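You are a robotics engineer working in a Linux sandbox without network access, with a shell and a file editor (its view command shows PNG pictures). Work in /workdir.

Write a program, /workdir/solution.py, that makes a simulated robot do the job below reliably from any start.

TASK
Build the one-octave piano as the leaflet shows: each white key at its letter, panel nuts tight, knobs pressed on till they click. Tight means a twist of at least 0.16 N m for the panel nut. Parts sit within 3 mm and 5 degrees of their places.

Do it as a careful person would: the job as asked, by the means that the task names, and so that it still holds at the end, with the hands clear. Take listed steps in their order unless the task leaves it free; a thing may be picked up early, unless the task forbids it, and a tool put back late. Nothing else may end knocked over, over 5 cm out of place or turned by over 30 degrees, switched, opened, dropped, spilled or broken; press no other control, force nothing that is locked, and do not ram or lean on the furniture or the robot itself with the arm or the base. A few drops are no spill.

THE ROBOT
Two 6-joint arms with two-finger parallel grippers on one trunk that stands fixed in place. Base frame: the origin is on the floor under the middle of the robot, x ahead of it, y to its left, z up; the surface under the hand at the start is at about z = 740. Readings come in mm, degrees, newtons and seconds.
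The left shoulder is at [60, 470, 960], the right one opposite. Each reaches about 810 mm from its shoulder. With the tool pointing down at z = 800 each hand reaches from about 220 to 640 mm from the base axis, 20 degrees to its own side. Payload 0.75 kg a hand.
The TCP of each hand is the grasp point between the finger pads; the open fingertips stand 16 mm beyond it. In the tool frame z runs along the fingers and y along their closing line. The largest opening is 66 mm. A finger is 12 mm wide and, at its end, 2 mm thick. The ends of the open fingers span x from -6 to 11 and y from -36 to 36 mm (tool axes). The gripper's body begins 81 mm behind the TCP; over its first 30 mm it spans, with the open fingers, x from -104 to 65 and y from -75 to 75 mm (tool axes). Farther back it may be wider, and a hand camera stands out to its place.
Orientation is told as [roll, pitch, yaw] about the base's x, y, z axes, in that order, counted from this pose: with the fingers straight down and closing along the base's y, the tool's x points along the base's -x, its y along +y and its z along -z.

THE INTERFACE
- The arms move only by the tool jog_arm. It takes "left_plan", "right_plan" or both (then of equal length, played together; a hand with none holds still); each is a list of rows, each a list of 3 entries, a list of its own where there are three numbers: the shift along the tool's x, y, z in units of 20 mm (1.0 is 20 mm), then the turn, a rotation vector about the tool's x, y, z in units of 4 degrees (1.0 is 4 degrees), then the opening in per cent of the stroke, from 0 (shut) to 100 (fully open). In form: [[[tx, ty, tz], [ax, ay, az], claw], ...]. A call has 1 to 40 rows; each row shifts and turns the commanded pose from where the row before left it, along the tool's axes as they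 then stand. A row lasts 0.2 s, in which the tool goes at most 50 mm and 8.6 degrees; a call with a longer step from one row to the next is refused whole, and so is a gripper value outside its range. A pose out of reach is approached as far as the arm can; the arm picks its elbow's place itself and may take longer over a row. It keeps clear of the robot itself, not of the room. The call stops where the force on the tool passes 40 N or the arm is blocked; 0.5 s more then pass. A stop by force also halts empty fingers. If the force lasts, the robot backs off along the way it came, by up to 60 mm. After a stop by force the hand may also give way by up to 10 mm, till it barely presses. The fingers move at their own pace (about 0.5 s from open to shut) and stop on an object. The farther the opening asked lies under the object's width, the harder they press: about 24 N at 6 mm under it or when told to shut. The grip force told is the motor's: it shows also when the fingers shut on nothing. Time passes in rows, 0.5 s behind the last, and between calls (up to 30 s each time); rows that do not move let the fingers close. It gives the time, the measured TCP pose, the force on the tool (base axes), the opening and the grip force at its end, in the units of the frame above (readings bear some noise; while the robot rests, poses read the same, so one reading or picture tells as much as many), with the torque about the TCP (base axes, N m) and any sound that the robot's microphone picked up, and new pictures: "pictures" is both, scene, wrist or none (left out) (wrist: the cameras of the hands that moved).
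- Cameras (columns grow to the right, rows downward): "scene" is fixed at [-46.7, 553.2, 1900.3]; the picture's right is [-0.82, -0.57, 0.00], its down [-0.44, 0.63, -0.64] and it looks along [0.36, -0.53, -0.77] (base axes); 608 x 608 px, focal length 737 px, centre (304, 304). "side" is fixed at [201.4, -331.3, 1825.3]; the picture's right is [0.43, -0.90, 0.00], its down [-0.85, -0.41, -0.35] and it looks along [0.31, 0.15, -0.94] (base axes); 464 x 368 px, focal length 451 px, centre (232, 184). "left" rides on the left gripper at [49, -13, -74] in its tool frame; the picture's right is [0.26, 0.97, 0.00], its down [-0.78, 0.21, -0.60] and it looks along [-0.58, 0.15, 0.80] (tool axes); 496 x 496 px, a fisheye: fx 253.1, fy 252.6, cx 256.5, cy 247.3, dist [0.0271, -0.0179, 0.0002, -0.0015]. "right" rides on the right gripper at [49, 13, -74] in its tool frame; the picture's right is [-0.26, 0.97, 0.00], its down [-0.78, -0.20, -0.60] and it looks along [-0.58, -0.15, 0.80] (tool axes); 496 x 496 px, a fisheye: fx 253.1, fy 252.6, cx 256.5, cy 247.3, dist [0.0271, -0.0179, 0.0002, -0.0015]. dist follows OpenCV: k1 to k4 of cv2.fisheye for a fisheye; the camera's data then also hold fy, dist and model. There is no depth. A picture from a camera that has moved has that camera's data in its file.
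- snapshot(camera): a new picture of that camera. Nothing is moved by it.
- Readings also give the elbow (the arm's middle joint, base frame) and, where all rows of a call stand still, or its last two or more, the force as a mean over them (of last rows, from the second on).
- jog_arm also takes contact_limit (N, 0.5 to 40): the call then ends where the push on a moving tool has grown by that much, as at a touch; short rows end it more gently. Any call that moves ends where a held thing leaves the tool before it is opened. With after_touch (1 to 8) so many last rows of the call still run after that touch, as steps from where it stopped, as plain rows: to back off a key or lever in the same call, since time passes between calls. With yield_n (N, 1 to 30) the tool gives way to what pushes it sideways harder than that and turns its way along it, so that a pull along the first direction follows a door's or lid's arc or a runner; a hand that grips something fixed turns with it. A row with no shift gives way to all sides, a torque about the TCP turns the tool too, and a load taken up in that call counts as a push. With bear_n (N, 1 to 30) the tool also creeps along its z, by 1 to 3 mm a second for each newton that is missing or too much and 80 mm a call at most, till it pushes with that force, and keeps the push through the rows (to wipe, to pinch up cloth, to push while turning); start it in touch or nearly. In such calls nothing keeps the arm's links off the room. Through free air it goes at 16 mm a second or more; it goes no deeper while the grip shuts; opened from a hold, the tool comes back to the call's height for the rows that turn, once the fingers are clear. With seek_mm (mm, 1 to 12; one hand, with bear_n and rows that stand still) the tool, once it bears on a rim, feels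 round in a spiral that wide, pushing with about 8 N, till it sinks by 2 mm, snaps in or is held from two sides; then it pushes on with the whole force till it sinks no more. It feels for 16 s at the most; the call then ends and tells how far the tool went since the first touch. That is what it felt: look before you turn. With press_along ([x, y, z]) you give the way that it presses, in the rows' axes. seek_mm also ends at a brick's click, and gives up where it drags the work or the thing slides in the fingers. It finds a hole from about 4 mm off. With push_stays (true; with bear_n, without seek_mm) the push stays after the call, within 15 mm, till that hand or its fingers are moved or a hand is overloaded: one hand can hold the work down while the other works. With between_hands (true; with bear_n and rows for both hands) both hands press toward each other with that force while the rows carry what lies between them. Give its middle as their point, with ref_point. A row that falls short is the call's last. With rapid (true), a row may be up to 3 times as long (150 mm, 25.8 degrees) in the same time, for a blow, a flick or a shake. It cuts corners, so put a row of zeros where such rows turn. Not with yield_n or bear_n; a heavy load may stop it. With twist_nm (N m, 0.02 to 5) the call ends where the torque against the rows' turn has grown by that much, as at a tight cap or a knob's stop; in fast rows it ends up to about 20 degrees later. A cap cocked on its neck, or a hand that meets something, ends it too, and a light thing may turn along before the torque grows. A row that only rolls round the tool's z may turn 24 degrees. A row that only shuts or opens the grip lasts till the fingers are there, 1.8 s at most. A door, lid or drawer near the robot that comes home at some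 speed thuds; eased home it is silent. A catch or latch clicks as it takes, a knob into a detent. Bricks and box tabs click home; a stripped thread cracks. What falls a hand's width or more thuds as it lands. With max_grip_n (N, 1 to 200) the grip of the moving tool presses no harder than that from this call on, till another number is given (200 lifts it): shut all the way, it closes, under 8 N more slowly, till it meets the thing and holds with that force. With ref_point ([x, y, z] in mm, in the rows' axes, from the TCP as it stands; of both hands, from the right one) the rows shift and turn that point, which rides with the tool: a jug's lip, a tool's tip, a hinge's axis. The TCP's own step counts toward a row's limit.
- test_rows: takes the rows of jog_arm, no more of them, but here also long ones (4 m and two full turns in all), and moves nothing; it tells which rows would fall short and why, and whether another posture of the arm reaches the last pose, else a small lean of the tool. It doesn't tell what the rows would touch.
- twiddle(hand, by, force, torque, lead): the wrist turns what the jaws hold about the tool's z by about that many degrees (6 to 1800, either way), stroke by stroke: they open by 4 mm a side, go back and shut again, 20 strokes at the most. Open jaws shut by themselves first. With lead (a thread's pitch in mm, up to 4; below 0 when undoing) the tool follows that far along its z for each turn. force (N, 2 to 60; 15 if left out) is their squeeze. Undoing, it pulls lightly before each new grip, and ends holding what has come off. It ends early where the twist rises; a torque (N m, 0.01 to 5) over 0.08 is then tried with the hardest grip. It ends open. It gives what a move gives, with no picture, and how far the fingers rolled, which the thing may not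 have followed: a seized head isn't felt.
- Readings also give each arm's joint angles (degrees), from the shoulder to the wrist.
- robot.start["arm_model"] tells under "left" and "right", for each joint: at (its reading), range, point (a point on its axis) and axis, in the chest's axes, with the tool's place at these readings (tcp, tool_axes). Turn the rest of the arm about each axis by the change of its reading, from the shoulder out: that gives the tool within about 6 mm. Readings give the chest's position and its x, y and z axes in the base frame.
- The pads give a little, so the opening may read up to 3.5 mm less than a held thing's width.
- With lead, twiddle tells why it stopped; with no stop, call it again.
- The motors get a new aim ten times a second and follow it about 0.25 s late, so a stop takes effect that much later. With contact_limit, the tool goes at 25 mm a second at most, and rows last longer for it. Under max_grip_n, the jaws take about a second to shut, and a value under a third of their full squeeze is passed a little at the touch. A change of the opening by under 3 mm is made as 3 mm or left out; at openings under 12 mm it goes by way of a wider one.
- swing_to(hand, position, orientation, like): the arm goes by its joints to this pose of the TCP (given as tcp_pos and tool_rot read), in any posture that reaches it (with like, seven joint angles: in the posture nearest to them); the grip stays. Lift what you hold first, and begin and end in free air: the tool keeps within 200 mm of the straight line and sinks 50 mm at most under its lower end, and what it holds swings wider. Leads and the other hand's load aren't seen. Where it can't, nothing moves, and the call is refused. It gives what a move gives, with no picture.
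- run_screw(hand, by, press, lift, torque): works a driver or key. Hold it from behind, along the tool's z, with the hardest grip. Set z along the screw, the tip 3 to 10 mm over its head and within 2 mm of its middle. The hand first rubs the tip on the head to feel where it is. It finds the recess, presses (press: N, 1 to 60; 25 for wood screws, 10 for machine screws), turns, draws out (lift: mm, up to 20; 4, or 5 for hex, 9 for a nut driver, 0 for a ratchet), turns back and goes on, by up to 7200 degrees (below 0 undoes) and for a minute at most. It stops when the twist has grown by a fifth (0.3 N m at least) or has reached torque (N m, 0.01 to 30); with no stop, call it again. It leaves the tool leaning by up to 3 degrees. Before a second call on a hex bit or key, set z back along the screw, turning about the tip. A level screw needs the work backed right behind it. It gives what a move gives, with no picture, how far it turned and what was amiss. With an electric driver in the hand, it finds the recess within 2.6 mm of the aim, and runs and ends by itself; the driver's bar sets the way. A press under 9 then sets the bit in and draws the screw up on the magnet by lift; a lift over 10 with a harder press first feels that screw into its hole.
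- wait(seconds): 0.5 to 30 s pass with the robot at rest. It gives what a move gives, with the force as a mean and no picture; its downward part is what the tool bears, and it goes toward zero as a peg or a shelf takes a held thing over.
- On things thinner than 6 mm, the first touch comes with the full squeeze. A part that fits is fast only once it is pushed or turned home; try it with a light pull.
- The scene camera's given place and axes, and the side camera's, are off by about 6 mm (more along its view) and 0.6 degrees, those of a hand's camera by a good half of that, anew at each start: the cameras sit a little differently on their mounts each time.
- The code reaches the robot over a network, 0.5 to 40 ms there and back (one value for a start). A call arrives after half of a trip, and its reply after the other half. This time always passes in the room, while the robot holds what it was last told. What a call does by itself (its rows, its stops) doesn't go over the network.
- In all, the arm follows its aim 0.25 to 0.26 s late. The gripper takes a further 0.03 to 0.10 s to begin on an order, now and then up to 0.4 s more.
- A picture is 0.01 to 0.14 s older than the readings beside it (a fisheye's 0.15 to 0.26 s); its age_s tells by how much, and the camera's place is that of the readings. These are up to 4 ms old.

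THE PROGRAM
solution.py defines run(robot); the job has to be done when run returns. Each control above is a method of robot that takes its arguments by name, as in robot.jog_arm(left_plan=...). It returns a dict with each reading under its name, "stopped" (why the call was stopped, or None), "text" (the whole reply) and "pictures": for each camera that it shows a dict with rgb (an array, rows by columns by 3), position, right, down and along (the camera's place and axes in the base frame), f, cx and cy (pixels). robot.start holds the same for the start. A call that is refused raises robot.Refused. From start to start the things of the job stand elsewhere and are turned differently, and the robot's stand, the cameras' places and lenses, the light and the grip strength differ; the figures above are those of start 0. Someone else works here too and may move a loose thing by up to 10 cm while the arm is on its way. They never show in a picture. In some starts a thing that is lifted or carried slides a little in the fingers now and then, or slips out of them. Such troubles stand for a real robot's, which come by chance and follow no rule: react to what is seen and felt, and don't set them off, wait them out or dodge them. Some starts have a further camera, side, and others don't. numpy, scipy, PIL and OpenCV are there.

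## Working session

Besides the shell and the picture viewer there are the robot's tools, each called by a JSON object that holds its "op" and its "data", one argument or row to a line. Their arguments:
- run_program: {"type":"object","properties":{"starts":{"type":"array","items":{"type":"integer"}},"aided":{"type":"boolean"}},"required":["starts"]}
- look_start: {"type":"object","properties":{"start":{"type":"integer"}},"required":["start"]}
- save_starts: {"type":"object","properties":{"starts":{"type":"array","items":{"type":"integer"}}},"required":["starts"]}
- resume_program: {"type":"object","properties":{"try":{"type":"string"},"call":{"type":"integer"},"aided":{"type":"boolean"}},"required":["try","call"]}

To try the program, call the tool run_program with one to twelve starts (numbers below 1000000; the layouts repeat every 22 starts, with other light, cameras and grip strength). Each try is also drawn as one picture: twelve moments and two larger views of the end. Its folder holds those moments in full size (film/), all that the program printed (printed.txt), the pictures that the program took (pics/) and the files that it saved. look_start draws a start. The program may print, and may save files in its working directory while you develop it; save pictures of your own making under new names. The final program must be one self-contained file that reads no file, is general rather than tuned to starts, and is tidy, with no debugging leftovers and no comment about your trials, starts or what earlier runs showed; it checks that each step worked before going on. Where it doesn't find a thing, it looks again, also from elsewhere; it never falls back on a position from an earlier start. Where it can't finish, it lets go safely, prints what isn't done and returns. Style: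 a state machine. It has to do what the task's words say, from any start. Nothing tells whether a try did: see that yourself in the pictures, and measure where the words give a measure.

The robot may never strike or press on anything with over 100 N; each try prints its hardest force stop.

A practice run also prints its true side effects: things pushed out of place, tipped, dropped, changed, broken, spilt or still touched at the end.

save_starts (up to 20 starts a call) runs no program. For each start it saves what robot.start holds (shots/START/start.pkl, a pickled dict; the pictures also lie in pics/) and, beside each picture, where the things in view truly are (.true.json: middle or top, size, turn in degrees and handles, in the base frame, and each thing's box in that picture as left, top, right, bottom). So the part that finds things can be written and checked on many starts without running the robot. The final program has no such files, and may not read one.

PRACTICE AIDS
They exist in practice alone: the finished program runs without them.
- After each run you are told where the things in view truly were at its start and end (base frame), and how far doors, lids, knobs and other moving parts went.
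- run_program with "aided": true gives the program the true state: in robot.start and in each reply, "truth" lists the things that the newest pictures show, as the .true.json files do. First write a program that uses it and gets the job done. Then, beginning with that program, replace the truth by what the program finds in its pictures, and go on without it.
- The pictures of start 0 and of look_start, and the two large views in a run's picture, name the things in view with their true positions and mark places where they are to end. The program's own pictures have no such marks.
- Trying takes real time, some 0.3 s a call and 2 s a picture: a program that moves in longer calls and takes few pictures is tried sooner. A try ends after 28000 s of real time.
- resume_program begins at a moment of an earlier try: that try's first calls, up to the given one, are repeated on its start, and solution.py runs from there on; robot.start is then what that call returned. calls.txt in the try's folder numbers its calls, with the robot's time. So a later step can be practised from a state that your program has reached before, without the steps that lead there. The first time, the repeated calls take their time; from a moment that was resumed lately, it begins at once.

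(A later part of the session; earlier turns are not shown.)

```bash
cd /workdir; ls -la . lib tools src runs; wc -l lib/*.py; cat lib/00_head.py lib/10_shapes.py
```

```text
.:
total 96
drwxr-xr-x 11 agent agent  4096 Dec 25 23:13 .
drwxr-xr-x 22 root  root   4096 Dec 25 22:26 ..
drwxr-xr-x  2 agent agent  4096 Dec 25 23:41 lib
drwxr-xr-x  2 agent agent  4096 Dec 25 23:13 old
drwxr-xr-x  2 agent agent  4096 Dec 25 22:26 pics
drwxr-xr-x 18 agent agent  4096 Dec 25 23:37 runs
drwxr-xr-x 42 agent agent  4096 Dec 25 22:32 shots
-rw-r--r--  1 agent agent 53000 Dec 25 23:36 solution.py
drwxr-xr-x  2 agent agent  4096 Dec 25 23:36 src
drwxr-xr-x  3 agent agent  4096 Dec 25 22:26 start0
drwxr-xr-x  2 agent agent  4096 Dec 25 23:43 tmp
drwxr-xr-x  2 agent agent  4096 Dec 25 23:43 tools

lib:
total 76
drwxr-xr-x  2 agent agent  4096 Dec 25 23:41 .
drwxr-xr-x 11 agent agent  4096 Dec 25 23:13 ..
-rw-r--r--  1 agent agent  2193 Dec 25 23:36 00_head.py
-rw-r--r--  1 agent agent  7374 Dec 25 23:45 10_shapes.py
-rw-r--r--  1 agent agent  5166 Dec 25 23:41 15_kit.py
-rw-r--r--  1 agent agent 17424 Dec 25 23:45 20_vision.py
-rw-r--r--  1 agent agent  2117 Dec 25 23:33 30_arm_model.py
-rw-r--r--  1 agent agent 13888 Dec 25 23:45 40_world.py
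-rw-r--r--  1 agent agent  5286 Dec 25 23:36 50_arm.py

runs:
total 72
drwxr-xr-x 18 agent agent 4096 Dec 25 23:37 .
drwxr-xr-x 11 agent agent 4096 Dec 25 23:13 ..
drwxr-xr-x  4 agent agent 4096 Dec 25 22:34 003_start0
drwxr-xr-x  4 agent agent 4096 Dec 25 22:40 004_start0
drwxr-xr-x  4 agent agent 4096 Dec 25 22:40 004_start1
drwxr-xr-x  4 agent agent 4096 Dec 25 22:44 005_start2
drwxr-xr-x  4 agent agent 4096 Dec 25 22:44 005_start4
drwxr-xr-x  4 agent agent 4096 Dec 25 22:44 005_start9
drwxr-xr-x  4 agent agent 4096 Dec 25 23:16 006_start2
drwxr-xr-x  4 agent agent 4096 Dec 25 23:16 006_start4
drwxr-xr-x  4 agent agent 4096 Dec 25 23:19 007_start4
drwxr-xr-x  4 agent agent 4096 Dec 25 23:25 008_start4
drwxr-xr-x  4 agent agent 4096 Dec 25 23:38 009_start1
drwxr-xr-x  4 agent agent 4096 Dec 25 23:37 009_start12
drwxr-xr-x  4 agent agent 4096 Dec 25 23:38 009_start17
drwxr-xr-x  4 agent agent 4096 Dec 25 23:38 009_start2
drwxr-xr-x  4 agent agent 4096 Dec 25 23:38 009_start4
drwxr-xr-x  4 agent agent 4096 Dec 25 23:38 009_start7

src:
total 60
drwxr-xr-x  2 agent agent  4096 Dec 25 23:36 .
drwxr-xr-x 11 agent agent  4096 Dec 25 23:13 ..
-rw-r--r--  1 agent agent  2244 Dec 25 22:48 base.py
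-rw-r--r--  1 agent agent  1351 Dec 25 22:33 e1.py
-rw-r--r--  1 agent agent   878 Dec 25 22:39 e2.py
-rw-r--r--  1 agent agent  3708 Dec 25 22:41 e3.py
-rw-r--r--  1 agent agent  3880 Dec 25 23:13 e4.py
-rw-r--r--  1 agent agent  2384 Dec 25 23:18 e5.py
-rw-r--r--  1 agent agent   763 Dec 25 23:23 e6.py
-rw-r--r--  1 agent agent  1307 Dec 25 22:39 kin.py
-rw-r--r--  1 agent agent   882 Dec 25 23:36 s1.py
-rw-r--r--  1 agent agent 15101 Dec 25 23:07 vis.py

tools:
total 144
drwxr-xr-x  2 agent agent 4096 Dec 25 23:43 .
drwxr-xr-x 11 agent agent 4096 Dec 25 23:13 ..
-rw-r--r--  1 agent agent 3750 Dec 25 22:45 ba0.py
-rw-r--r--  1 agent agent 3409 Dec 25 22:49 ba1.py
-rw-r--r--  1 agent agent 4012 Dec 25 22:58 ba2.py
-rw-r--r--  1 agent agent  988 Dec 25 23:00 c1.py
-rw-r--r--  1 agent agent  410 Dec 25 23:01 c2.py
-rw-r--r--  1 agent agent  724 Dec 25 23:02 c3.py
-rw-r--r--  1 agent agent 1071 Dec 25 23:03 c4.py
-rw-r--r--  1 agent agent 1163 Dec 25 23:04 c5.py
-rw-r--r--  1 agent agent 1216 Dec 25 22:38 chk_fk.py
-rw-r--r--  1 agent agent  309 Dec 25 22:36 crop.py
-rw-r--r--  1 agent agent 1674 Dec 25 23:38 dl.py
-rw-r--r--  1 agent agent 7414 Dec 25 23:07 dv.py
-rw-r--r--  1 agent agent  475 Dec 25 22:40 fric.py
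-rw-r--r--  1 agent agent 1224 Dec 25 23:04 k1.py
-rw-r--r--  1 agent agent  524 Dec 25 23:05 k2.py
-rw-r--r--  1 agent agent 1927 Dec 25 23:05 k3.py
-rw-r--r--  1 agent agent  814 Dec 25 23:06 k4.py
-rw-r--r--  1 agent agent 1092 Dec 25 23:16 k5.py
-rw-r--r--  1 agent agent 1756 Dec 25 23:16 k6.py
-rw-r--r--  1 agent agent 2070 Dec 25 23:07 m1.py
-rw-r--r--  1 agent agent 1466 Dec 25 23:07 m2.py
-rw-r--r--  1 agent agent 4247 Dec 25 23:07 models.py
-rw-r--r--  1 agent agent  826 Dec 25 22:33 montage.py
-rw-r--r--  1 agent agent  859 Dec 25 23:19 plot.py
-rw-r--r--  1 agent agent 1121 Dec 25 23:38 s1.py
-rw-r--r--  1 agent agent 2329 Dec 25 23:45 s2.py
-rw-r--r--  1 agent agent 1087 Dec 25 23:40 s3.py
-rw-r--r--  1 agent agent 1910 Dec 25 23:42 s4.py
-rw-r--r--  1 agent agent 1150 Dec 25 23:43 s5.py
-rw-r--r--  1 agent agent 1555 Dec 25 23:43 s6.py
-rw-r--r--  1 agent agent  687 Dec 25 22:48 t1.py
-rw-r--r--  1 agent agent  440 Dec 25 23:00 t2.py
   87 lib/00_head.py
  130 lib/10_shapes.py
   99 lib/15_kit.py
  305 lib/20_vision.py
   38 lib/30_arm_model.py
  280 lib/40_world.py
  110 lib/50_arm.py
 1049 total
"""Build the one-octave piano with two soft arms, steered by the hand cameras.

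The program knows the shapes of the kit.  It finds them in the pictures of the hands, keeps
their poses and the errors of the arms in one Kalman filter, and closes every grasp and every
fit by looking again.  Lengths are mm and angles degrees; poses are 4 x 4 matrices.
"""
import itertools
import math
from collections import namedtuple

import cv2
import numpy as np
from numpy.lib.stride_tricks import sliding_window_view
from scipy.linalg import block_diag
from scipy.ndimage import gaussian_filter1d, uniform_filter1d
from scipy.optimize import least_squares, linear_sum_assignment
from scipy.spatial.transform import Rotation

TABLE_Z = 740.0


# ---------------------------------------------------------------- poses

def frame(R=None, p=(0, 0, 0)):
    T = np.eye(4)
    if R is not None:
        T[:3, :3] = R
    T[:3, 3] = p
    return T


def shift(x=0.0, y=0.0, z=0.0):
    return frame(None, (x, y, z))


def turn(axis, angle):
    c, s = math.cos(math.radians(angle)), math.sin(math.radians(angle))
    i, j = (axis + 1) % 3, (axis + 2) % 3
    T = np.eye(4)
    T[i, i], T[i, j], T[j, i], T[j, j] = c, -s, s, c
    return T


def inv(T):
    return frame(T[:3, :3].T, -T[:3, :3].T @ T[:3, 3])


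def apply(T, X):
    return np.asarray(X) @ T[:3, :3].T + T[:3, 3]


def twist(v):
    """The pose of a shift and a rotation vector."""
    return frame(cv2.Rodrigues(np.radians(np.array(v[3:], float)))[0], v[:3])


def untwist(T):
    return np.concatenate([T[:3, 3], Rotation.from_matrix(T[:3, :3]).as_rotvec(degrees=True)])


def adjoint(T):
    """Turns a small twist of the frame T into the same motion of the frame that T is given in."""
    R, A = T[:3, :3], np.zeros((6, 6))
    A[:3, :3] = A[3:, 3:] = R
    A[:3, 3:] = np.radians(np.cross(T[:3, 3], R.T).T)
    return A


def on_table(x, y, yaw, z=0.0):
    return shift(x, y, TABLE_Z + z) @ turn(2, yaw)


def yaw_of(T):
    return math.degrees(math.atan2(T[1, 0], T[0, 0]))


def tilt_of(T):
    return math.degrees(math.acos(np.clip(T[2, 2], -1, 1)))


def norm(v, axis=-1):
    return np.linalg.norm(v, axis=axis)


DOWN = turn(1, 180)


# ---------------------------------------------------------------- shapes

PAINT = dict(table=(120, 124, 124), ivory=(205, 202, 188), ink=(45, 45, 48), black=(34, 34, 36), lead=(85, 90, 102),
             wood=(150, 102, 58), navy=(52, 62, 88), felt=(110, 38, 38), pot=(30, 85, 55), steel=(150, 155, 165),
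             shaft=(95, 95, 105), white=(195, 195, 190), pcb=(45, 120, 68), rubber=(140, 140, 140), hole=(22, 24, 28),
             socket=(60, 58, 48), brass=(150, 118, 35), red=(170, 45, 42), yellow=(190, 155, 35), green=(40, 135, 72))
FACE_SHADE = (0.58, 0.58, 0.58, 0.58, 0.3, 1.0)
SHADOW_TRUST = 0.25


class Shape:
    """A solid of boxes and upright posts, with painted strokes on its top faces."""

    def __init__(self, boxes=(), posts=(), strokes=(), pitch=2.5):
        self.boxes = np.array([b[:6] for b in boxes], np.float32).reshape(-1, 3, 2)
        self.posts = np.array([p[:5] for p in posts], np.float32).reshape(-1, 5)
        self.strokes = [(np.array(s[0], np.float32), s[1], s[2]) for s in strokes]
        self.faces = np.array([np.multiply(PAINT[s[-1]], k) for s in (*boxes, *posts, *strokes) for k in FACE_SHADE])
        corners = [self.boxes[:, :, 0], self.boxes[:, :, 1]]
        for sign, z in ((-1, 3), (1, 4)):
            corners.append(np.c_[self.posts[:, :2] + sign * self.posts[:, 2:3], self.posts[:, z]])
        self.lo, self.hi = np.vstack(corners).min(0), np.vstack(corners).max(0)
        self.middle, self.radius = (self.lo + self.hi) / 2, float(norm(self.hi - self.lo)) / 2
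        self.round, self.edges = not boxes, self.sample_edges(pitch)

    def sample_edges(self, pitch):
        """Rows of point, tangent, the normals of the two faces, post radius (outlines only) and trust."""
        out, axes = [], np.eye(3)

        def add(P, t, n1, n2, radius=0, trust=1):
            out.append(np.hstack([P] + [np.broadcast_to(v, (len(P), len(np.atleast_1d(v).T))) for v in (t, n1, n2, radius, trust)]))

        def spread(length):
            n = max(1, int(round(length / pitch)))
            return ((np.arange(n) + 0.5) / n)[:, None]

        for box in self.boxes:
            flat = box[2, 1] - box[2, 0] < 0.2
            for a, b, c in ((0, 1, 2), (1, 0, 2), (2, 0, 1)):
                for sb, sc in ((0, 0), (0, 1), (1, 0), (1, 1)):
                    if not (flat and (a == 2 or sc == 0)):
                        start = axes[a] * box[a, 0] + axes[b] * box[b, sb] + axes[c] * box[c, sc]
                        span = box[a, 1] - box[a, 0]
                        add(start + spread(span) * span * axes[a], axes[a], axes[b] * (2 * sb - 1), axes[c] * (2 * sc - 1),
                            trust=SHADOW_TRUST if c == 2 and sc == 0 else 1)
        for x, y, r, z0, z1 in self.posts:
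            a = 2 * np.pi * spread(max(8 * pitch, 4 * np.pi * r))
            out_dir, round_dir = np.c_[np.cos(a), np.sin(a), 0 * a], np.c_[-np.sin(a), np.cos(a), 0 * a]
            add([x, y, z1] + r * out_dir, round_dir, out_dir, axes[2])
            if z1 - z0 > 0.2:
                add([x, y, z0] + r * out_dir, round_dir, out_dir, out_dir, trust=SHADOW_TRUST)
                for side in (-r, r):
                    add([x, y, z0] + spread(2 * (z1 - z0)) * (z1 - z0) * axes[2], axes[2], 0 * axes[2], 0 * axes[2], side)
        for lines, _, z in self.strokes:
            for x0, y0, x1, y1 in lines:
                d = np.array([x1 - x0, y1 - y0, 0])
                add([x0, y0, z] + spread(1.5 * np.linalg.norm(d)) * d, d / np.linalg.norm(d), axes[2], axes[2])
        return np.vstack(out)

    def outline(self, eye):
        """Edge points, tangents and trust of the edges that may show from this eye point."""
        E = self.edges
        P, view = E[:, :3].copy(), eye - E[:, :3]
        rim = E[:, 12] != 0
        level = np.maximum(np.hypot(view[rim, 0], view[rim, 1]), 1e-6)[:, None]
        lean = np.clip(np.abs(E[rim, 12:13]) / level, 0, 1)
        toward = view[rim, :2] / level
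        P[rim, :2] += E[rim, 12:13] * np.sqrt(1 - lean ** 2) * toward[:, ::-1] * (-1, 1) + np.abs(E[rim, 12:13]) * lean * toward
        keep = np.flatnonzero(rim | ((view * E[:, 6:9]).sum(1) > 0) | ((view * E[:, 9:12]).sum(1) > 0))
        return P[keep], E[keep, 3:6], E[keep, 13]

    def cast(self, eye, rays):
        """Distance to the first hit of each ray and the face that it hits (6 numbers a solid, top last)."""
        n, eye = len(rays), eye.astype(np.float32)
        far, face = np.full(n, np.inf, np.float32), np.zeros(n, int)
        D = np.where(np.abs(rays) < 1e-7, 1e-7, rays).astype(np.float32).T.copy()
        step = 1 / D

        def slab(lo, hi, step):
            a, b = (lo - eye)[:, None] * step, (hi - eye)[:, None] * step
            near = np.minimum(a, b)
            enter = near.max(0)
            return near, enter, (enter < np.maximum(a, b).min(0)) & (enter > 0)

        a, b = (self.lo - eye)[:, None] * step, (self.hi - eye)[:, None] * step
        sel = np.flatnonzero(np.maximum(np.minimum(a, b).max(0), 0) < np.maximum(a, b).min(0))
        if not len(sel):
            return far, face
        D, step = D[:, sel], step[:, sel]
        t, f = far[sel], face[sel]
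        for i, box in enumerate(self.boxes):
            near, enter, hit = slab(box[:, 0], box[:, 1], step)
            k = np.flatnonzero(hit & (enter < t))
            axis = near[:, k].argmax(0)
            t[k], f[k] = enter[k], 6 * i + 2 * axis + (D[axis, k] < 0)
        level = D[0] ** 2 + D[1] ** 2
        for i, (x, y, r, z0, z1) in enumerate(self.posts, len(self.boxes)):
            ex, ey = x - eye[0], y - eye[1]
            room = r * r * level - (ex * D[1] - ey * D[0]) ** 2
            k = np.flatnonzero(room > 0)
            mid, half = (ex * D[0, k] + ey * D[1, k]) / level[k], np.sqrt(room[k]) / level[k]
            a, b = (z0 - eye[2]) * step[2, k], (z1 - eye[2]) * step[2, k]
            cap = np.minimum(a, b)
            enter = np.maximum(mid - half, cap)
            hit = (enter < np.minimum(mid + half, np.maximum(a, b))) & (enter > 0) & (enter < t[k])
            t[k[hit]], f[k[hit]] = enter[hit], 6 * i + 5 * (cap >= mid - half)[hit]
        if self.strokes:
            X = eye[:, None] + D * np.minimum(t, 1e4)
            for i, (lines, width, z) in enumerate(self.strokes, len(self.boxes) + len(self.posts)):
                lo, hi = lines.reshape(-1, 2).min(0) - width, lines.reshape(-1, 2).max(0) + width
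                k = np.flatnonzero((np.abs(X[2] - z) < 0.05) & (X[0] > lo[0]) & (X[0] < hi[0]) & (X[1] > lo[1]) & (X[1] < hi[1]))
                f[k[stroke_distance(X[:2, k].T, lines) < width / 2]] = 6 * i + 5
        far[sel], face[sel] = t, f
        return far, face

    def distance(self, X):
        """How far each point lies from the solid; below 0 inside."""
        X = X[:, None]
        box = np.maximum(self.boxes[:, :, 0] - X, X - self.boxes[:, :, 1])
        x, y, r, z0, z1 = self.posts.T
        post = np.stack([np.hypot(X[..., 0] - x, X[..., 1] - y) - r, np.maximum(z0 - X[..., 2], X[..., 2] - z1)], -1)
        return np.hstack([norm(np.maximum(d, 0)) + np.minimum(d.max(2), 0) for d in (box, post)]).min(1)


def stroke_distance(X, lines):
    d, rel = lines[:, 2:] - lines[:, :2], X[:, None] - lines[:, :2]
    u = np.clip((rel * d).sum(2) / (d * d).sum(1), 0, 1)
    return np.linalg.norm(rel - u[..., None] * d, axis=2).min(1, initial=1e9)
```

```bash
cd /workdir; cat lib/15_kit.py lib/20_vision.py
```

```text
# ---------------------------------------------------------------- the kit
# Every part has its origin in the middle of its underside, x toward the high notes and y toward the rear.

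def arc(x, y, a, b, start, stop, n):
    return [(x + a * math.cos(t), y + b * math.sin(t)) for t in np.radians(np.linspace(start, stop, n + 1))]


def segments(paths, x=0.0, y=0.0, scale=1.0):
    return [(x + scale * a[0], y + scale * a[1], x + scale * b[0], y + scale * b[1])
            for path in paths for a, b in zip(path, path[1:])]


GLYPHS = dict(C=[arc(0.2, 0, 5.1, 5.7, 35, 325, 10)],
              D=[[(-4.6, 5.7), (-4.6, -5.7), *arc(-0.5, 0, 5.6, 5.7, -90, 90, 6), (-4.6, 5.7)]],
              E=[[(5.2, 5.7), (-4.4, 5.7), (-4.4, -5.7), (5.2, -5.7)], [(-4.4, 0), (3.9, 0)]],
              F=[[(5, 5.7), (-3.4, 5.7), (-3.4, -5.7)], [(-3.4, -0.7), (4.8, -0.7)]],
              G=[[*arc(0.1, 0, 5.3, 5.7, 38, 315, 10), (5, -3.6), (5, -0.6), (0.8, -0.6)]],
              A=[[(-5.1, -5.8), (-0.7, 5.7), (0.7, 5.7), (5.1, -5.8)], [(-3.5, -2.3), (3.5, -2.3)]],
              B=[[(-4.7, 5.7), (-4.7, -5.7), *arc(1.7, -2.7, 3.3, 3, -90, 90, 4), (-4.7, 0.3)],
                 [*arc(1.4, 3, 3, 2.7, -90, 90, 4), (-4.7, 5.7)]])
LETTERS = 'CDEFGABC'
LETTER_X = 23.6 * (np.arange(8) - 3.5)
PIN_X = np.r_[-94.4 + 14.16 * (np.arange(5) + 0.5), -23.6 + 94.4 / 7 * (np.arange(7) + 0.5), 77.88]
WHITE_PINS, BLACK_PINS = (0, 2, 4, 5, 7, 9, 11, 12), (1, 3, 6, 8, 10)
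SHAFT_X = dict(red=-50.1, yellow=0.0, green=50.1)
FLOOR_Z, RAIL_Z, DECK_Z, POST_Z = 12.0, 21.5, 47.0, 66.0
KEY_HEIGHT, PANEL_HEIGHT, NUT_HEIGHT, KNOB_HEIGHT = 12.5, 8.0, 13.0, 15.0
PIN_Y, SHAFT_Y, STUD_X, STUD_Y = 44.5, 67.9, 107.0, 52.0


def case_shape():
    boxes = [(-118, 118, -82, 82, 3, FLOOR_Z, 'navy'), (-97, 97, -82, -77.8, FLOOR_Z, 18.1, 'navy'),
             (-97, 97, 76, 82, FLOOR_Z, DECK_Z, 'navy'), (-97, 97, 37.8, 52.9, FLOOR_Z, RAIL_Z, 'felt')]
    posts = []
    for side, x in ((-1, (-118, -97)), (1, (97, 118))):
        boxes += [(*x, -82, 21.8, FLOOR_Z, 27.9, 'wood'), (*x, 21.8, 82, FLOOR_Z, DECK_Z, 'wood')]
        posts += [(side * STUD_X, STUD_Y, 2.5, DECK_Z, POST_Z, 'steel'), (side * 70, -44.3, 2.4, FLOOR_Z, 18.2, 'white')]
    for x in SHAFT_X.values():
        boxes.append((x - 6.4, x + 6.4, SHAFT_Y - 6.4, SHAFT_Y + 6.4, FLOOR_Z, 41, 'pot'))
        posts.append((x, SHAFT_Y, 2.95, 41, POST_Z, 'shaft'))
    letters = [(segments(GLYPHS[c], x, -62.2, 0.975), 2.8, FLOOR_Z, 'white') for c, x in zip(LETTERS, LETTER_X)]
    return Shape(boxes, posts, letters)


def white_shape(i):
    x, h = PIN_X[WHITE_PINS[i]] - LETTER_X[i], KEY_HEIGHT
    half = 6.5 if i < 3 else 6.3
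    body = [(-11.3, 11.3, -64, -24.9, 0, h, 'ivory'), (x - half, x + half, -24.9, 64, 0, h, 'ivory')]
    if i == 7:
        body = [(-11.3, 11.3, -64, 64, 0, h, 'ivory')]
    return Shape(body + [(x - 5.3, x + 5.3, 38.8, 51.8, h, 24.6, 'lead'), (x - 2.5, x + 2.5, 54.3, 59.3, h, h + 0.02, 'socket')],
                 [], [(segments(GLYPHS[LETTERS[i]], 0, -51, 0.93), 1.7, h, 'ink')])


def black_shape():
    return Shape([(-5.85, 5.85, -44, 44, 0, KEY_HEIGHT, 'black'), (-4.75, 4.75, -43.4, 7, KEY_HEIGHT, 23, 'black'),
                  (-5.3, 5.3, 18.4, 31.4, KEY_HEIGHT, 24.6, 'lead')])


def board_shape():
    return Shape([(-94, 94, -19.5, 19.5, 0, 1.5, 'pcb'), (-92.5, 92.5, 2.7, 15.1, 1.5, 9.5, 'rubber')],
                 [(x, -11.4, 2.85, 1.5, 1.52, 'table') for x in (-70, 70)])


def panel_shape():
    h = PANEL_HEIGHT
    holes = [(x, -1, 3.5, h, h + 0.02, 'hole') for x in (-STUD_X, STUD_X)]
    holes += [(x, 15, 3.75, h, h + 0.02, 'hole') for x in SHAFT_X.values()]
    rings = [(segments([arc(x, 15, 11.25, 11.25, 0, 360, 20)]), 2.5, h, paint) for paint, x in SHAFT_X.items()]
    return Shape([(-118, 118, -29, 29, 0, h, 'navy')], holes, rings)


def nut_shape():
    return Shape([], [(0, 0, 11, 0, NUT_HEIGHT, 'brass'), (0, 0, 3.4, NUT_HEIGHT, NUT_HEIGHT + 0.02, 'socket')], pitch=2)


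def knob_shape(paint):
    return Shape([], [(0, 0, 9, 0, KNOB_HEIGHT, paint)], pitch=2)


Part = namedtuple('Part', 'name kind shape seat')
WHITE_NAMES = ('key C', 'key D', 'key E', 'key F', 'key G', 'key A', 'key B', 'wide key C')
CASE = Part('case', 'case', case_shape(), None)
BOARD = Part('contact board', 'board', board_shape(), shift(0, -32.9, FLOOR_Z))
WHITES = [Part(name, 'white', white_shape(i), shift(LETTER_X[i], -12.3, RAIL_Z)) for i, name in enumerate(WHITE_NAMES)]
BLACKS = [Part(f'black key {n}', 'black', black_shape(), shift(PIN_X[i], 7.7, RAIL_Z)) for n, i in enumerate(BLACK_PINS, 1)]
PANEL = Part('top panel', 'panel', panel_shape(), shift(0, 53, DECK_Z))
NUTS = [Part(f'{name} nut', 'nut', nut_shape(), shift(x, STUD_Y, DECK_Z + PANEL_HEIGHT))
        for name, x in (('left', -STUD_X), ('right', STUD_X))]
KNOBS = [Part(f'{paint} knob', paint, knob_shape(paint), shift(x, SHAFT_Y, DECK_Z + PANEL_HEIGHT)) for paint, x in SHAFT_X.items()]
LEAFLET = [BOARD, *WHITES, *BLACKS, PANEL, *NUTS, *KNOBS]
BATTEN_HEIGHT = 14.0


def tail_x(part):
    """How far the tail of a white key lies beside its middle."""
    return part.shape.boxes[-1, 0].mean() if part.kind == 'white' else 0.0


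# ---------------------------------------------------------------- pictures

LENS_RADIUS = 282
FINGER_WIRE = np.array([(17.9, 20.1, -28.6), (8.67, 1.75, 16), (8.67, 0, 16), (-1.26, 0, 16), (-17.8, 4.5, -30.6)])
FINGER_HULLS = [[(8.7, 0, 16), (8.7, 1.8, 16), (-1.3, 0, 16), (-1.3, 1.8, 16),
                 (20.5, 25.6, -41), (20.5, 4, -41), (-26, 5, -54), (-26, 25, -54)],
                [(x, y, z) for x, z in arc(16.5, -48, 11, 11, 0, 360, 12) for y in (5.5, 27)],
                list(itertools.product((-24, 20.5), (5.5, 25.6), (-54, -74)))]


class View:
    """One picture of a hand camera, with its fisheye lens and a mask of the pixels that show the room."""

    def __init__(self, data):
        self.rgb = np.asarray(data['rgb'], np.float32)
        self.focal, self.centre = np.array([data['f'], data['fy']]), np.array([data['cx'], data['cy']])
        self.dist, self.size = data['dist'], np.array(self.rgb.shape[1::-1])
        u, _, vt = np.linalg.svd(np.array([data['right'], data['down'], data['along']]).T)
        self.told = frame(u @ vt, data['position'])
        self.angles = np.linspace(0, 1.5, 600)
        self.free = np.zeros(self.rgb.shape[:2], np.uint8)
        cv2.circle(self.free, tuple(int(c) for c in self.centre), LENS_RADIUS, 1, -1)
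        self.free[:2] = self.free[-2:] = self.free[:, :2] = self.free[:, -2:] = 0
        self.blurred = {0: self.rgb}

    def bend(self, t):
        k, s = self.dist, t * t
        return t * (1 + s * (k[0] + s * (k[1] + s * (k[2] + s * k[3]))))

    def project(self, X):
        r = np.hypot(X[..., :1], X[..., 1:2]) + 1e-9
        return X[..., :2] * (self.bend(np.minimum(np.arctan2(r, X[..., 2:]), 1.5)) / r) * self.focal + self.centre

    def rays(self, uv):
        m = (uv - self.centre) / self.focal
        r = np.hypot(m[..., :1], m[..., 1:]) + 1e-9
        t = np.interp(r, self.bend(self.angles), self.angles)
        return np.concatenate([m / r * np.sin(t), np.cos(t)], -1)

    def sees(self, uv):
        x, y = (np.clip(uv[..., i] + 0.5, 0, self.size[i] - 1).astype(int) for i in (0, 1))
        return self.free[y, x] > 0

    def colours(self, uv, blur=0):
        if blur not in self.blurred:
            self.blurred[blur] = cv2.GaussianBlur(self.rgb, (0, 0), blur)
        return cv2.remap(self.blurred[blur], uv.astype(np.float32), None, cv2.INTER_CUBIC, borderMode=cv2.BORDER_REPLICATE)

    def hide_hand(self, mount, gap):
        rows, columns = np.indices(self.size[::-1] // 4) * 4 + 1.5
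        body = self.rays(np.dstack([columns, rows])) @ mount[2, :3] < 0.17
        mask = cv2.resize(body.astype(np.uint8), tuple(self.size), interpolation=cv2.INTER_NEAREST)
        for hull in FINGER_HULLS:
            P, u = np.array(hull) + (0, gap / 2, 0), np.linspace(0, 0.5, 4)[:, None, None, None]
            P = (P * u + P[:, None] * (1 - u)).reshape(-1, 3)
            for side in (-1, 1):
                uv = self.project(apply(inv(mount), P * (1, side, 1)))
                cv2.fillConvexPoly(mask, cv2.convexHull(np.round(uv).astype(np.int32)), 1)
        self.free[cv2.dilate(mask, np.ones((7, 7), np.uint8)) > 0] = 0


def calibrate_mount(views, told, gap):
    """The camera's true pose on the tool, from the outline of the open fingers."""
    points, ahead, sides = [], [], []
    for side in (-1, 1):
        wire = (FINGER_WIRE + (0, gap / 2, 0)) * (1, side, 1)
        for a, u in ((0, np.linspace(0.06, 0.94, 14)), (2, np.linspace(0.15, 0.85, 5)), (3, np.linspace(0.06, 0.94, 14))):
            points += [wire[a] + k * (wire[a + 1] - wire[a]) for k in u]
            ahead += [wire[a] + (k + 0.01) * (wire[a + 1] - wire[a]) for k in u]
            sides += [[side]] * len(u)

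    def image(v, P=np.array(points)):
        return views[0].project(apply(inv(told @ twist(v)), P))

    def brightness(uv, blur):
        return np.mean([view.colours(uv, blur).mean(2) for view in views], 0)

    along = image(np.zeros(6), np.array(ahead)) - image(np.zeros(6))
    normal = along[:, ::-1] * (-1, 1) * sides / norm(along)[:, None]
    guesses = [np.array([x, y, z, 0, 0, 0]) for x in range(-12, 13) for y in range(-12, 13) for z in (-5, 0, 5)]
    uv = np.array([image(v) for v in guesses])
    step = np.sqrt(np.abs(brightness(uv + 3 * normal, 1.5)) + 1) - np.sqrt(np.abs(brightness(uv - 3 * normal, 1.5)) + 1)
    v = guesses[np.clip(step, -1, 2.5).sum(1).argmax()]
    for reach in (8, 5, 3, 2):
        offsets, uv = np.arange(-reach, reach + 0.1, 0.25), image(v)
        slope = 4 * np.gradient(brightness(uv[:, None] + offsets[:, None] * normal[:, None], 0.7), axis=1)
        best = offsets[slope.argmax(1)]
        weight, edge = np.clip(slope.max(1) / 8, 0, 1) * (np.abs(best) < reach - 0.2), uv + best[:, None] * normal
        v = least_squares(lambda v: np.r_[((image(v) - edge) * normal).sum(1) * weight / 0.3, v / (6, 6, 7, 0.5, 0.5, 0.5)],
                          v, loss='soft_l1', x_scale='jac').x
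    return told @ twist(v)


def render(scene, rays):
    """Cast rays (camera axes) into a list of (shape, pose in the camera); give distance, thing and face."""
    far, thing, face = np.full(len(rays), np.inf), np.full(len(rays), -1), np.zeros(len(rays), int)
    for i, (shape, T) in enumerate(scene):
        middle = apply(T, shape.middle)
        room = middle @ middle - shape.radius ** 2
        k = np.flatnonzero(rays @ middle > (math.sqrt(room) if room > 0 else -np.inf))
        if len(k):
            t, f = shape.cast(inv(T)[:3, 3], rays[k] @ T[:3, :3])
            nearer = t < far[k]
            k = k[nearer]
            far[k], thing[k], face[k] = t[nearer], i, f[nearer]
    return far, thing, face


def palette(scene):
    """Expected colour of every face of the scene (the table's comes first) and each thing's first row."""
    parts = [np.array([PAINT['table']], float)] + [shape.faces for shape, _ in scene]
    return np.vstack(parts), np.r_[np.cumsum([len(p) for p in parts])[:-1], 0]


class Probes:
    """Short lines across the edges that a scene should show, each matched along itself with the picture."""
    HALF = 8

    def __init__(self, view, scene, which, scale, reach, learn=False):
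        self.place(view, scene, which, scale)
        wide = int(round(2 * reach / scale))
        self.shifts = np.arange(-wide, wide + 1) * scale / 2
        self.score, self.strength = np.zeros((len(self.uv), len(self.shifts))), np.zeros(len(self.uv))
        if len(self.uv):
            self.match(view, scene, scale, wide, learn)

    def place(self, view, scene, which, scale):
        """Choose the edge points that are in sight, and find how their pictures move with their things."""
        rows = []
        for i in which:
            shape, T = scene[i]
            P, tangent, trust = shape.outline(inv(T)[:3, 3])
            X = apply(T, P)
            uv = view.project(X)
            along = view.project(X + 0.1 * tangent @ T[:3, :3].T) - uv
            length = norm(along)
            k = np.flatnonzero(view.sees(uv) & (X[:, 2] > 5) & (length > 0.03 * view.focal[0] / norm(X)))
            normal = along[k, ::-1] * (-1, 1) / length[k, None]
            heading = np.arctan2(normal[:, 1], normal[:, 0]) % np.pi // (np.pi / 4)
            slope = 10 * ((view.project(X[k, None] + 0.1 * T[:3, :3].T) - uv[k, None]) * normal[:, None]).sum(2)
            rows.append(np.c_[uv[k], normal, norm(X[k]), np.full(len(k), i), heading, trust[k],
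                              slope, np.radians(np.cross(P[k], slope))])
        A = np.vstack(rows)
        sides = A[:, None, :2] + np.array([[-0.3], [0.3]]) * A[:, None, 2:4]
        far, thing, _ = (v.reshape(-1, 2) for v in render(scene, view.rays(sides).reshape(-1, 3)))
        A = A[(np.abs(far.min(1) - A[:, 4]) < 0.6 + 0.012 * A[:, 4]) & (thing == A[:, 5:6]).any(1)]
        cell = np.c_[A[:, :2] // max(4, 2 * scale), A[:, 5:7]] @ (1e6, 1e3, 10, 1)
        A = A[np.unique(cell, return_index=True)[1]]
        A = A[view.sees(A[:, None, :2] + scale * np.array([[-3], [0], [3]]) * A[:, None, 2:4]).all(1)]
        self.uv, self.normal, self.thing, self.trust, self.slope = A[:, :2], A[:, 2:4], A[:, 5].astype(int), A[:, 7], A[:, 8:]

    def match(self, view, scene, scale, wide, learn):
        """Correlate the expected colour steps with the picture at every shift."""
        half, n = self.HALF, len(self.uv)
        line = self.uv[:, None] + (np.arange(-half - wide, half + wide)[:, None] + 0.5) * scale / 2 * self.normal[:, None]
        _, thing, face = render(scene, view.rays(line[:, wide:-wide]).reshape(-1, 3))
        colours, first = palette(scene)
        ids = (first[thing] + face).reshape(n, -1)
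        aside = self.normal[:, None, ::-1] * (-1, 1) * scale
        seen = sum(view.colours(line + k * aside, 0 if scale <= 1 else 0.6 * scale) for k in (-1, 0, 1)) / 3
        if learn:
            here, pure = seen[:, wide:-wide], np.zeros(ids.shape, bool)
            pure[:, 3:-3] = (ids[:, 3:-3] == ids[:, :-6]) & (ids[:, 3:-3] == ids[:, 6:])
            total = np.stack([np.bincount(ids[pure], here[pure][:, c], len(colours)) for c in range(3)], 1)
            colours = total + 4 * colours * here.mean((0, 1)) / colours[ids].mean((0, 1))
            colours /= np.bincount(ids[pure], minlength=len(colours))[:, None] + 4
        model = gaussian_filter1d(colours[ids], 1.7, axis=1, mode='nearest')
        window = np.exp(-0.5 * (np.arange(1 - half, half) / 3.6) ** 2)
        expected = np.diff(model, axis=1) / (model.mean((1, 2)) + 8)[:, None, None]
        level = uniform_filter1d(seen.mean(2), 2 * half, axis=1)[:, half:half + 2 * wide + 1] + 8
        slopes = np.diff(gaussian_filter1d(seen, 0.8, axis=1), axis=1)
        power = (expected ** 2).sum(2) @ window
        match = np.einsum('nsck,nkc->ns', sliding_window_view(slopes, len(window), axis=1), expected * window[:, None]) / level
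        found = sliding_window_view((slopes ** 2).sum(2), len(window), axis=1) @ window / level ** 2
        self.score = 1.12 * match / np.sqrt((power[:, None] + 1e-3) * (found + 0.25 * power[:, None] + 1e-3))
        self.score *= view.sees(line[:, half:half + 2 * wide + 1])
        self.strength = self.trust * power / (power + 0.012)

    def nearest(self, at, spread):
        """The best match of each probe near the given shifts: its shift and its weight."""
        n, s = np.arange(len(at)), self.score
        peak = np.zeros(s.shape, bool)
        peak[:, 1:-1] = (s[:, 1:-1] >= s[:, :-2]) & (s[:, 1:-1] > s[:, 2:])
        quality = np.clip((s - 0.35) / 0.45, 0, 1.2) * peak
        k = np.clip((quality * np.exp(-0.5 * ((self.shifts - at[:, None]) / spread) ** 2)).argmax(1), 1, len(self.shifts) - 2)
        a, b, c = s[n, k - 1], s[n, k], s[n, k + 1]
        found = self.shifts[k] + np.clip(0.5 * (c - a) / np.maximum(2 * b - a - c, 1e-6), -0.5, 0.5) * (self.shifts[1] - self.shifts[0])
        return found, np.minimum(quality[n, k], 1) * self.strength / (1 + ((found - at) / (0.6 * spread)) ** 2) ** 2

    def agreement(self, at, i):
        """Which share of a thing's edges the picture bears out at these shifts, and how many there are."""
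        mine = self.thing == i
        count = self.strength[mine].sum()
        return self.nearest(at, 3.0)[1][mine].sum() / (count + 1), count

    def best_of(self, twists, count):
        """The twists of a single thing that bring its edges onto the best matches."""
        k = np.round((twists @ self.slope.T - self.shifts[0]) / (self.shifts[1] - self.shifts[0])).astype(int)
        gain = np.pad(np.clip(self.score, 0, 1) ** 2 * self.strength[:, None], ((0, 0), (1, 1)))
        return twists[np.argsort(-gain[np.arange(len(gain)), np.clip(k + 1, 0, gain.shape[1] - 1)].sum(1))[:count]]


STAGES = ((4, 24), (2, 10), (1, 4.5))


def spreads(scale, reach):
    return np.geomspace(0.7 * reach, 0.9 * scale, 5)


def fit(view, shape, T, sigma, others=(), scatter=False):
    """Fit one shape from the pose T in the camera, known to sigma; give pose, agreement and edge count."""
    start, stiffness = T, np.diag(1 / np.square(sigma))
    doubt = 2 * (max(sigma[:3]) + math.radians(max(sigma[3:])) * shape.radius) * view.focal[0] / norm(T[:3, 3])
    for (scale, reach), finer in zip(STAGES + STAGES[-1:], (14, 5, 0, 0)):
        if doubt < finer:
            continue
        probes = Probes(view, [(shape, T), *others], [0], scale, reach)
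        J, v, prior = probes.slope, np.zeros(6), untwist(inv(start) @ T)
        if len(J) < 4:
            return T, 0.0, 0.0
        if scatter:
            v, scatter = probes.best_of(np.random.default_rng(0).normal(size=(3000, 6)) * sigma, 1)[0], False
            reach = 3 * scale
        for spread in spreads(scale, reach):
            found, w = probes.nearest(J @ v, spread)
            weighted = J.T * w / scale ** 2
            v = np.linalg.solve(weighted @ J + stiffness, weighted @ found - stiffness @ prior)
        T = T @ twist(v)
    return (T, *probes.agreement(J @ v, 0))


def tone_of(rgb):
    """Colours on a scale where shadows count little and hue much."""
    level = np.log(np.maximum(rgb, 0) + 12)
    return 2.2 * level - 1.6 * level.mean(-1, keepdims=True)


def likeness(view, shape, T, box, others=()):
    """How well the colours inside a box (x0, x1, y0, y1, z) of a shape correlate with the picture."""
    X = np.stack(np.broadcast_arrays(np.linspace(box[0], box[1], 36), np.linspace(box[2], box[3], 36)[:, None], box[4]), -1)
    X, scene = apply(T, X), [(shape, T), *others]
    uv = view.project(X)
    _, thing, face = render(scene, (X / norm(X)[..., None]).reshape(-1, 3))
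    colours, first = palette(scene)
    pixel = np.maximum(norm(uv[18, 1] - uv[18, 0]), 0.1), np.maximum(norm(uv[1, 18] - uv[0, 18]), 0.1)
    model = cv2.GaussianBlur(colours[first[thing] + face].reshape(36, 36, 3), (0, 0), 0.9 / pixel[0], sigmaY=0.9 / pixel[1])
    ok = view.sees(uv)
    if ok.mean() < 0.7:
        return 0.0
    a, b = (c[ok] - c[ok].mean(0) for c in (tone_of(model), tone_of(view.colours(uv, 0.6))))
    return (a * b).sum() / math.sqrt((a * a).sum() * (b * b).sum() + 1e-6)


class TopView:
    """A picture laid flat on the table, as colour contrast, with the known things wiped out."""
    PITCH, RANGE = 2.0, 280.0

    def __init__(self, view, camera, scene, height):
        self.origin = np.r_[camera[:2, 3] + 90 * camera[:2, 2], TABLE_Z + height]
        ticks = np.arange(-self.RANGE, self.RANGE + 1, self.PITCH)
        W = np.stack(np.broadcast_arrays(ticks, ticks[:, None], 0), -1) + self.origin
        X = apply(inv(camera), W)
        uv, distance = view.project(X), norm(X)
        taken = render(scene, (X / distance[..., None]).reshape(-1, 3))[1].reshape(distance.shape) >= 0
        clear = view.sees(uv) & (camera[2, 3] - self.origin[2] > 0.5 * distance)
        self.clear = clear & (cv2.dilate(taken.astype(np.uint8), np.ones((3, 3), np.uint8)) == 0)
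        tone = tone_of(view.colours(uv, 0.6))
        weight = self.clear[..., None].astype(np.float32)
        tone = (tone - np.median(tone[self.clear], 0) if self.clear.any() else tone) * weight
        around = cv2.blur(tone, (21, 21)) / (cv2.blur(weight, (21, 21))[..., None] + 0.05)
        self.image = (tone + (1 - weight) * around).astype(np.float32)

    def template(self, shape):
        x, y = (np.arange(-n, n + 1) * self.PITCH for n in np.round((shape.hi[:2] + 7) / self.PITCH))
        X = np.stack(np.broadcast_arrays(x, y[:, None], -2000.0), -1).reshape(-1, 3)
        far, face = shape.cast(np.array([0, 0, 2000.0]), X / norm(X)[:, None])
        colours = np.where(np.isfinite(far)[:, None], shape.faces[face], PAINT['table']).reshape(len(y), len(x), 3)
        tone = cv2.GaussianBlur(tone_of(colours), (0, 0), 0.8)
        tone = (tone + tone[::-1, ::-1]) / 2
        return (tone - tone.mean((0, 1))).astype(np.float32)

    def candidates(self, shape, count, least=0.4):
        """The places (x, y, yaw up to a half turn) that look most like the shape from above."""
        template, n = self.template(shape), len(self.image)
        size, power = template.shape[1::-1], float((template ** 2).sum())
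        best, best_yaw = np.zeros((n, n), np.float32), np.zeros((n, n))
        for yaw in [0] if shape.round else range(0, 180, 10):
            M = cv2.getRotationMatrix2D(((n - 1) / 2, (n - 1) / 2), yaw, 1)
            image = cv2.warpAffine(self.image, M, (n, n))
            match = np.zeros((n, n), np.float32)
            match[size[1] // 2:-(size[1] // 2), size[0] // 2:-(size[0] // 2)] = cv2.matchTemplate(image, template, cv2.TM_CCORR)
            energy = cv2.transform(cv2.blur(image ** 2, size) - cv2.blur(image, size) ** 2, np.ones((1, 3))) * size[0] * size[1]
            score = cv2.warpAffine(match / np.sqrt(power * (np.maximum(energy, 0) + 0.2 * power)), M, (n, n), flags=cv2.WARP_INVERSE_MAP)
            best_yaw[score > best] = yaw
            best = np.maximum(best, score)
        best *= cv2.dilate(self.clear.astype(np.uint8), np.ones((9, 9), np.uint8))
        places = []
        while len(places) < count and best.max() > least:
            row, column = np.unravel_index(best.argmax(), best.shape)
            places.append((*(self.origin[:2] + np.array([column, row]) * self.PITCH - self.RANGE), best_yaw[row, column]))
            box = cv2.boxPoints(((float(column), float(row)), size, best_yaw[row, column]))
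            cv2.fillConvexPoly(best, np.round(box).astype(np.int32), 0)
        return places
```

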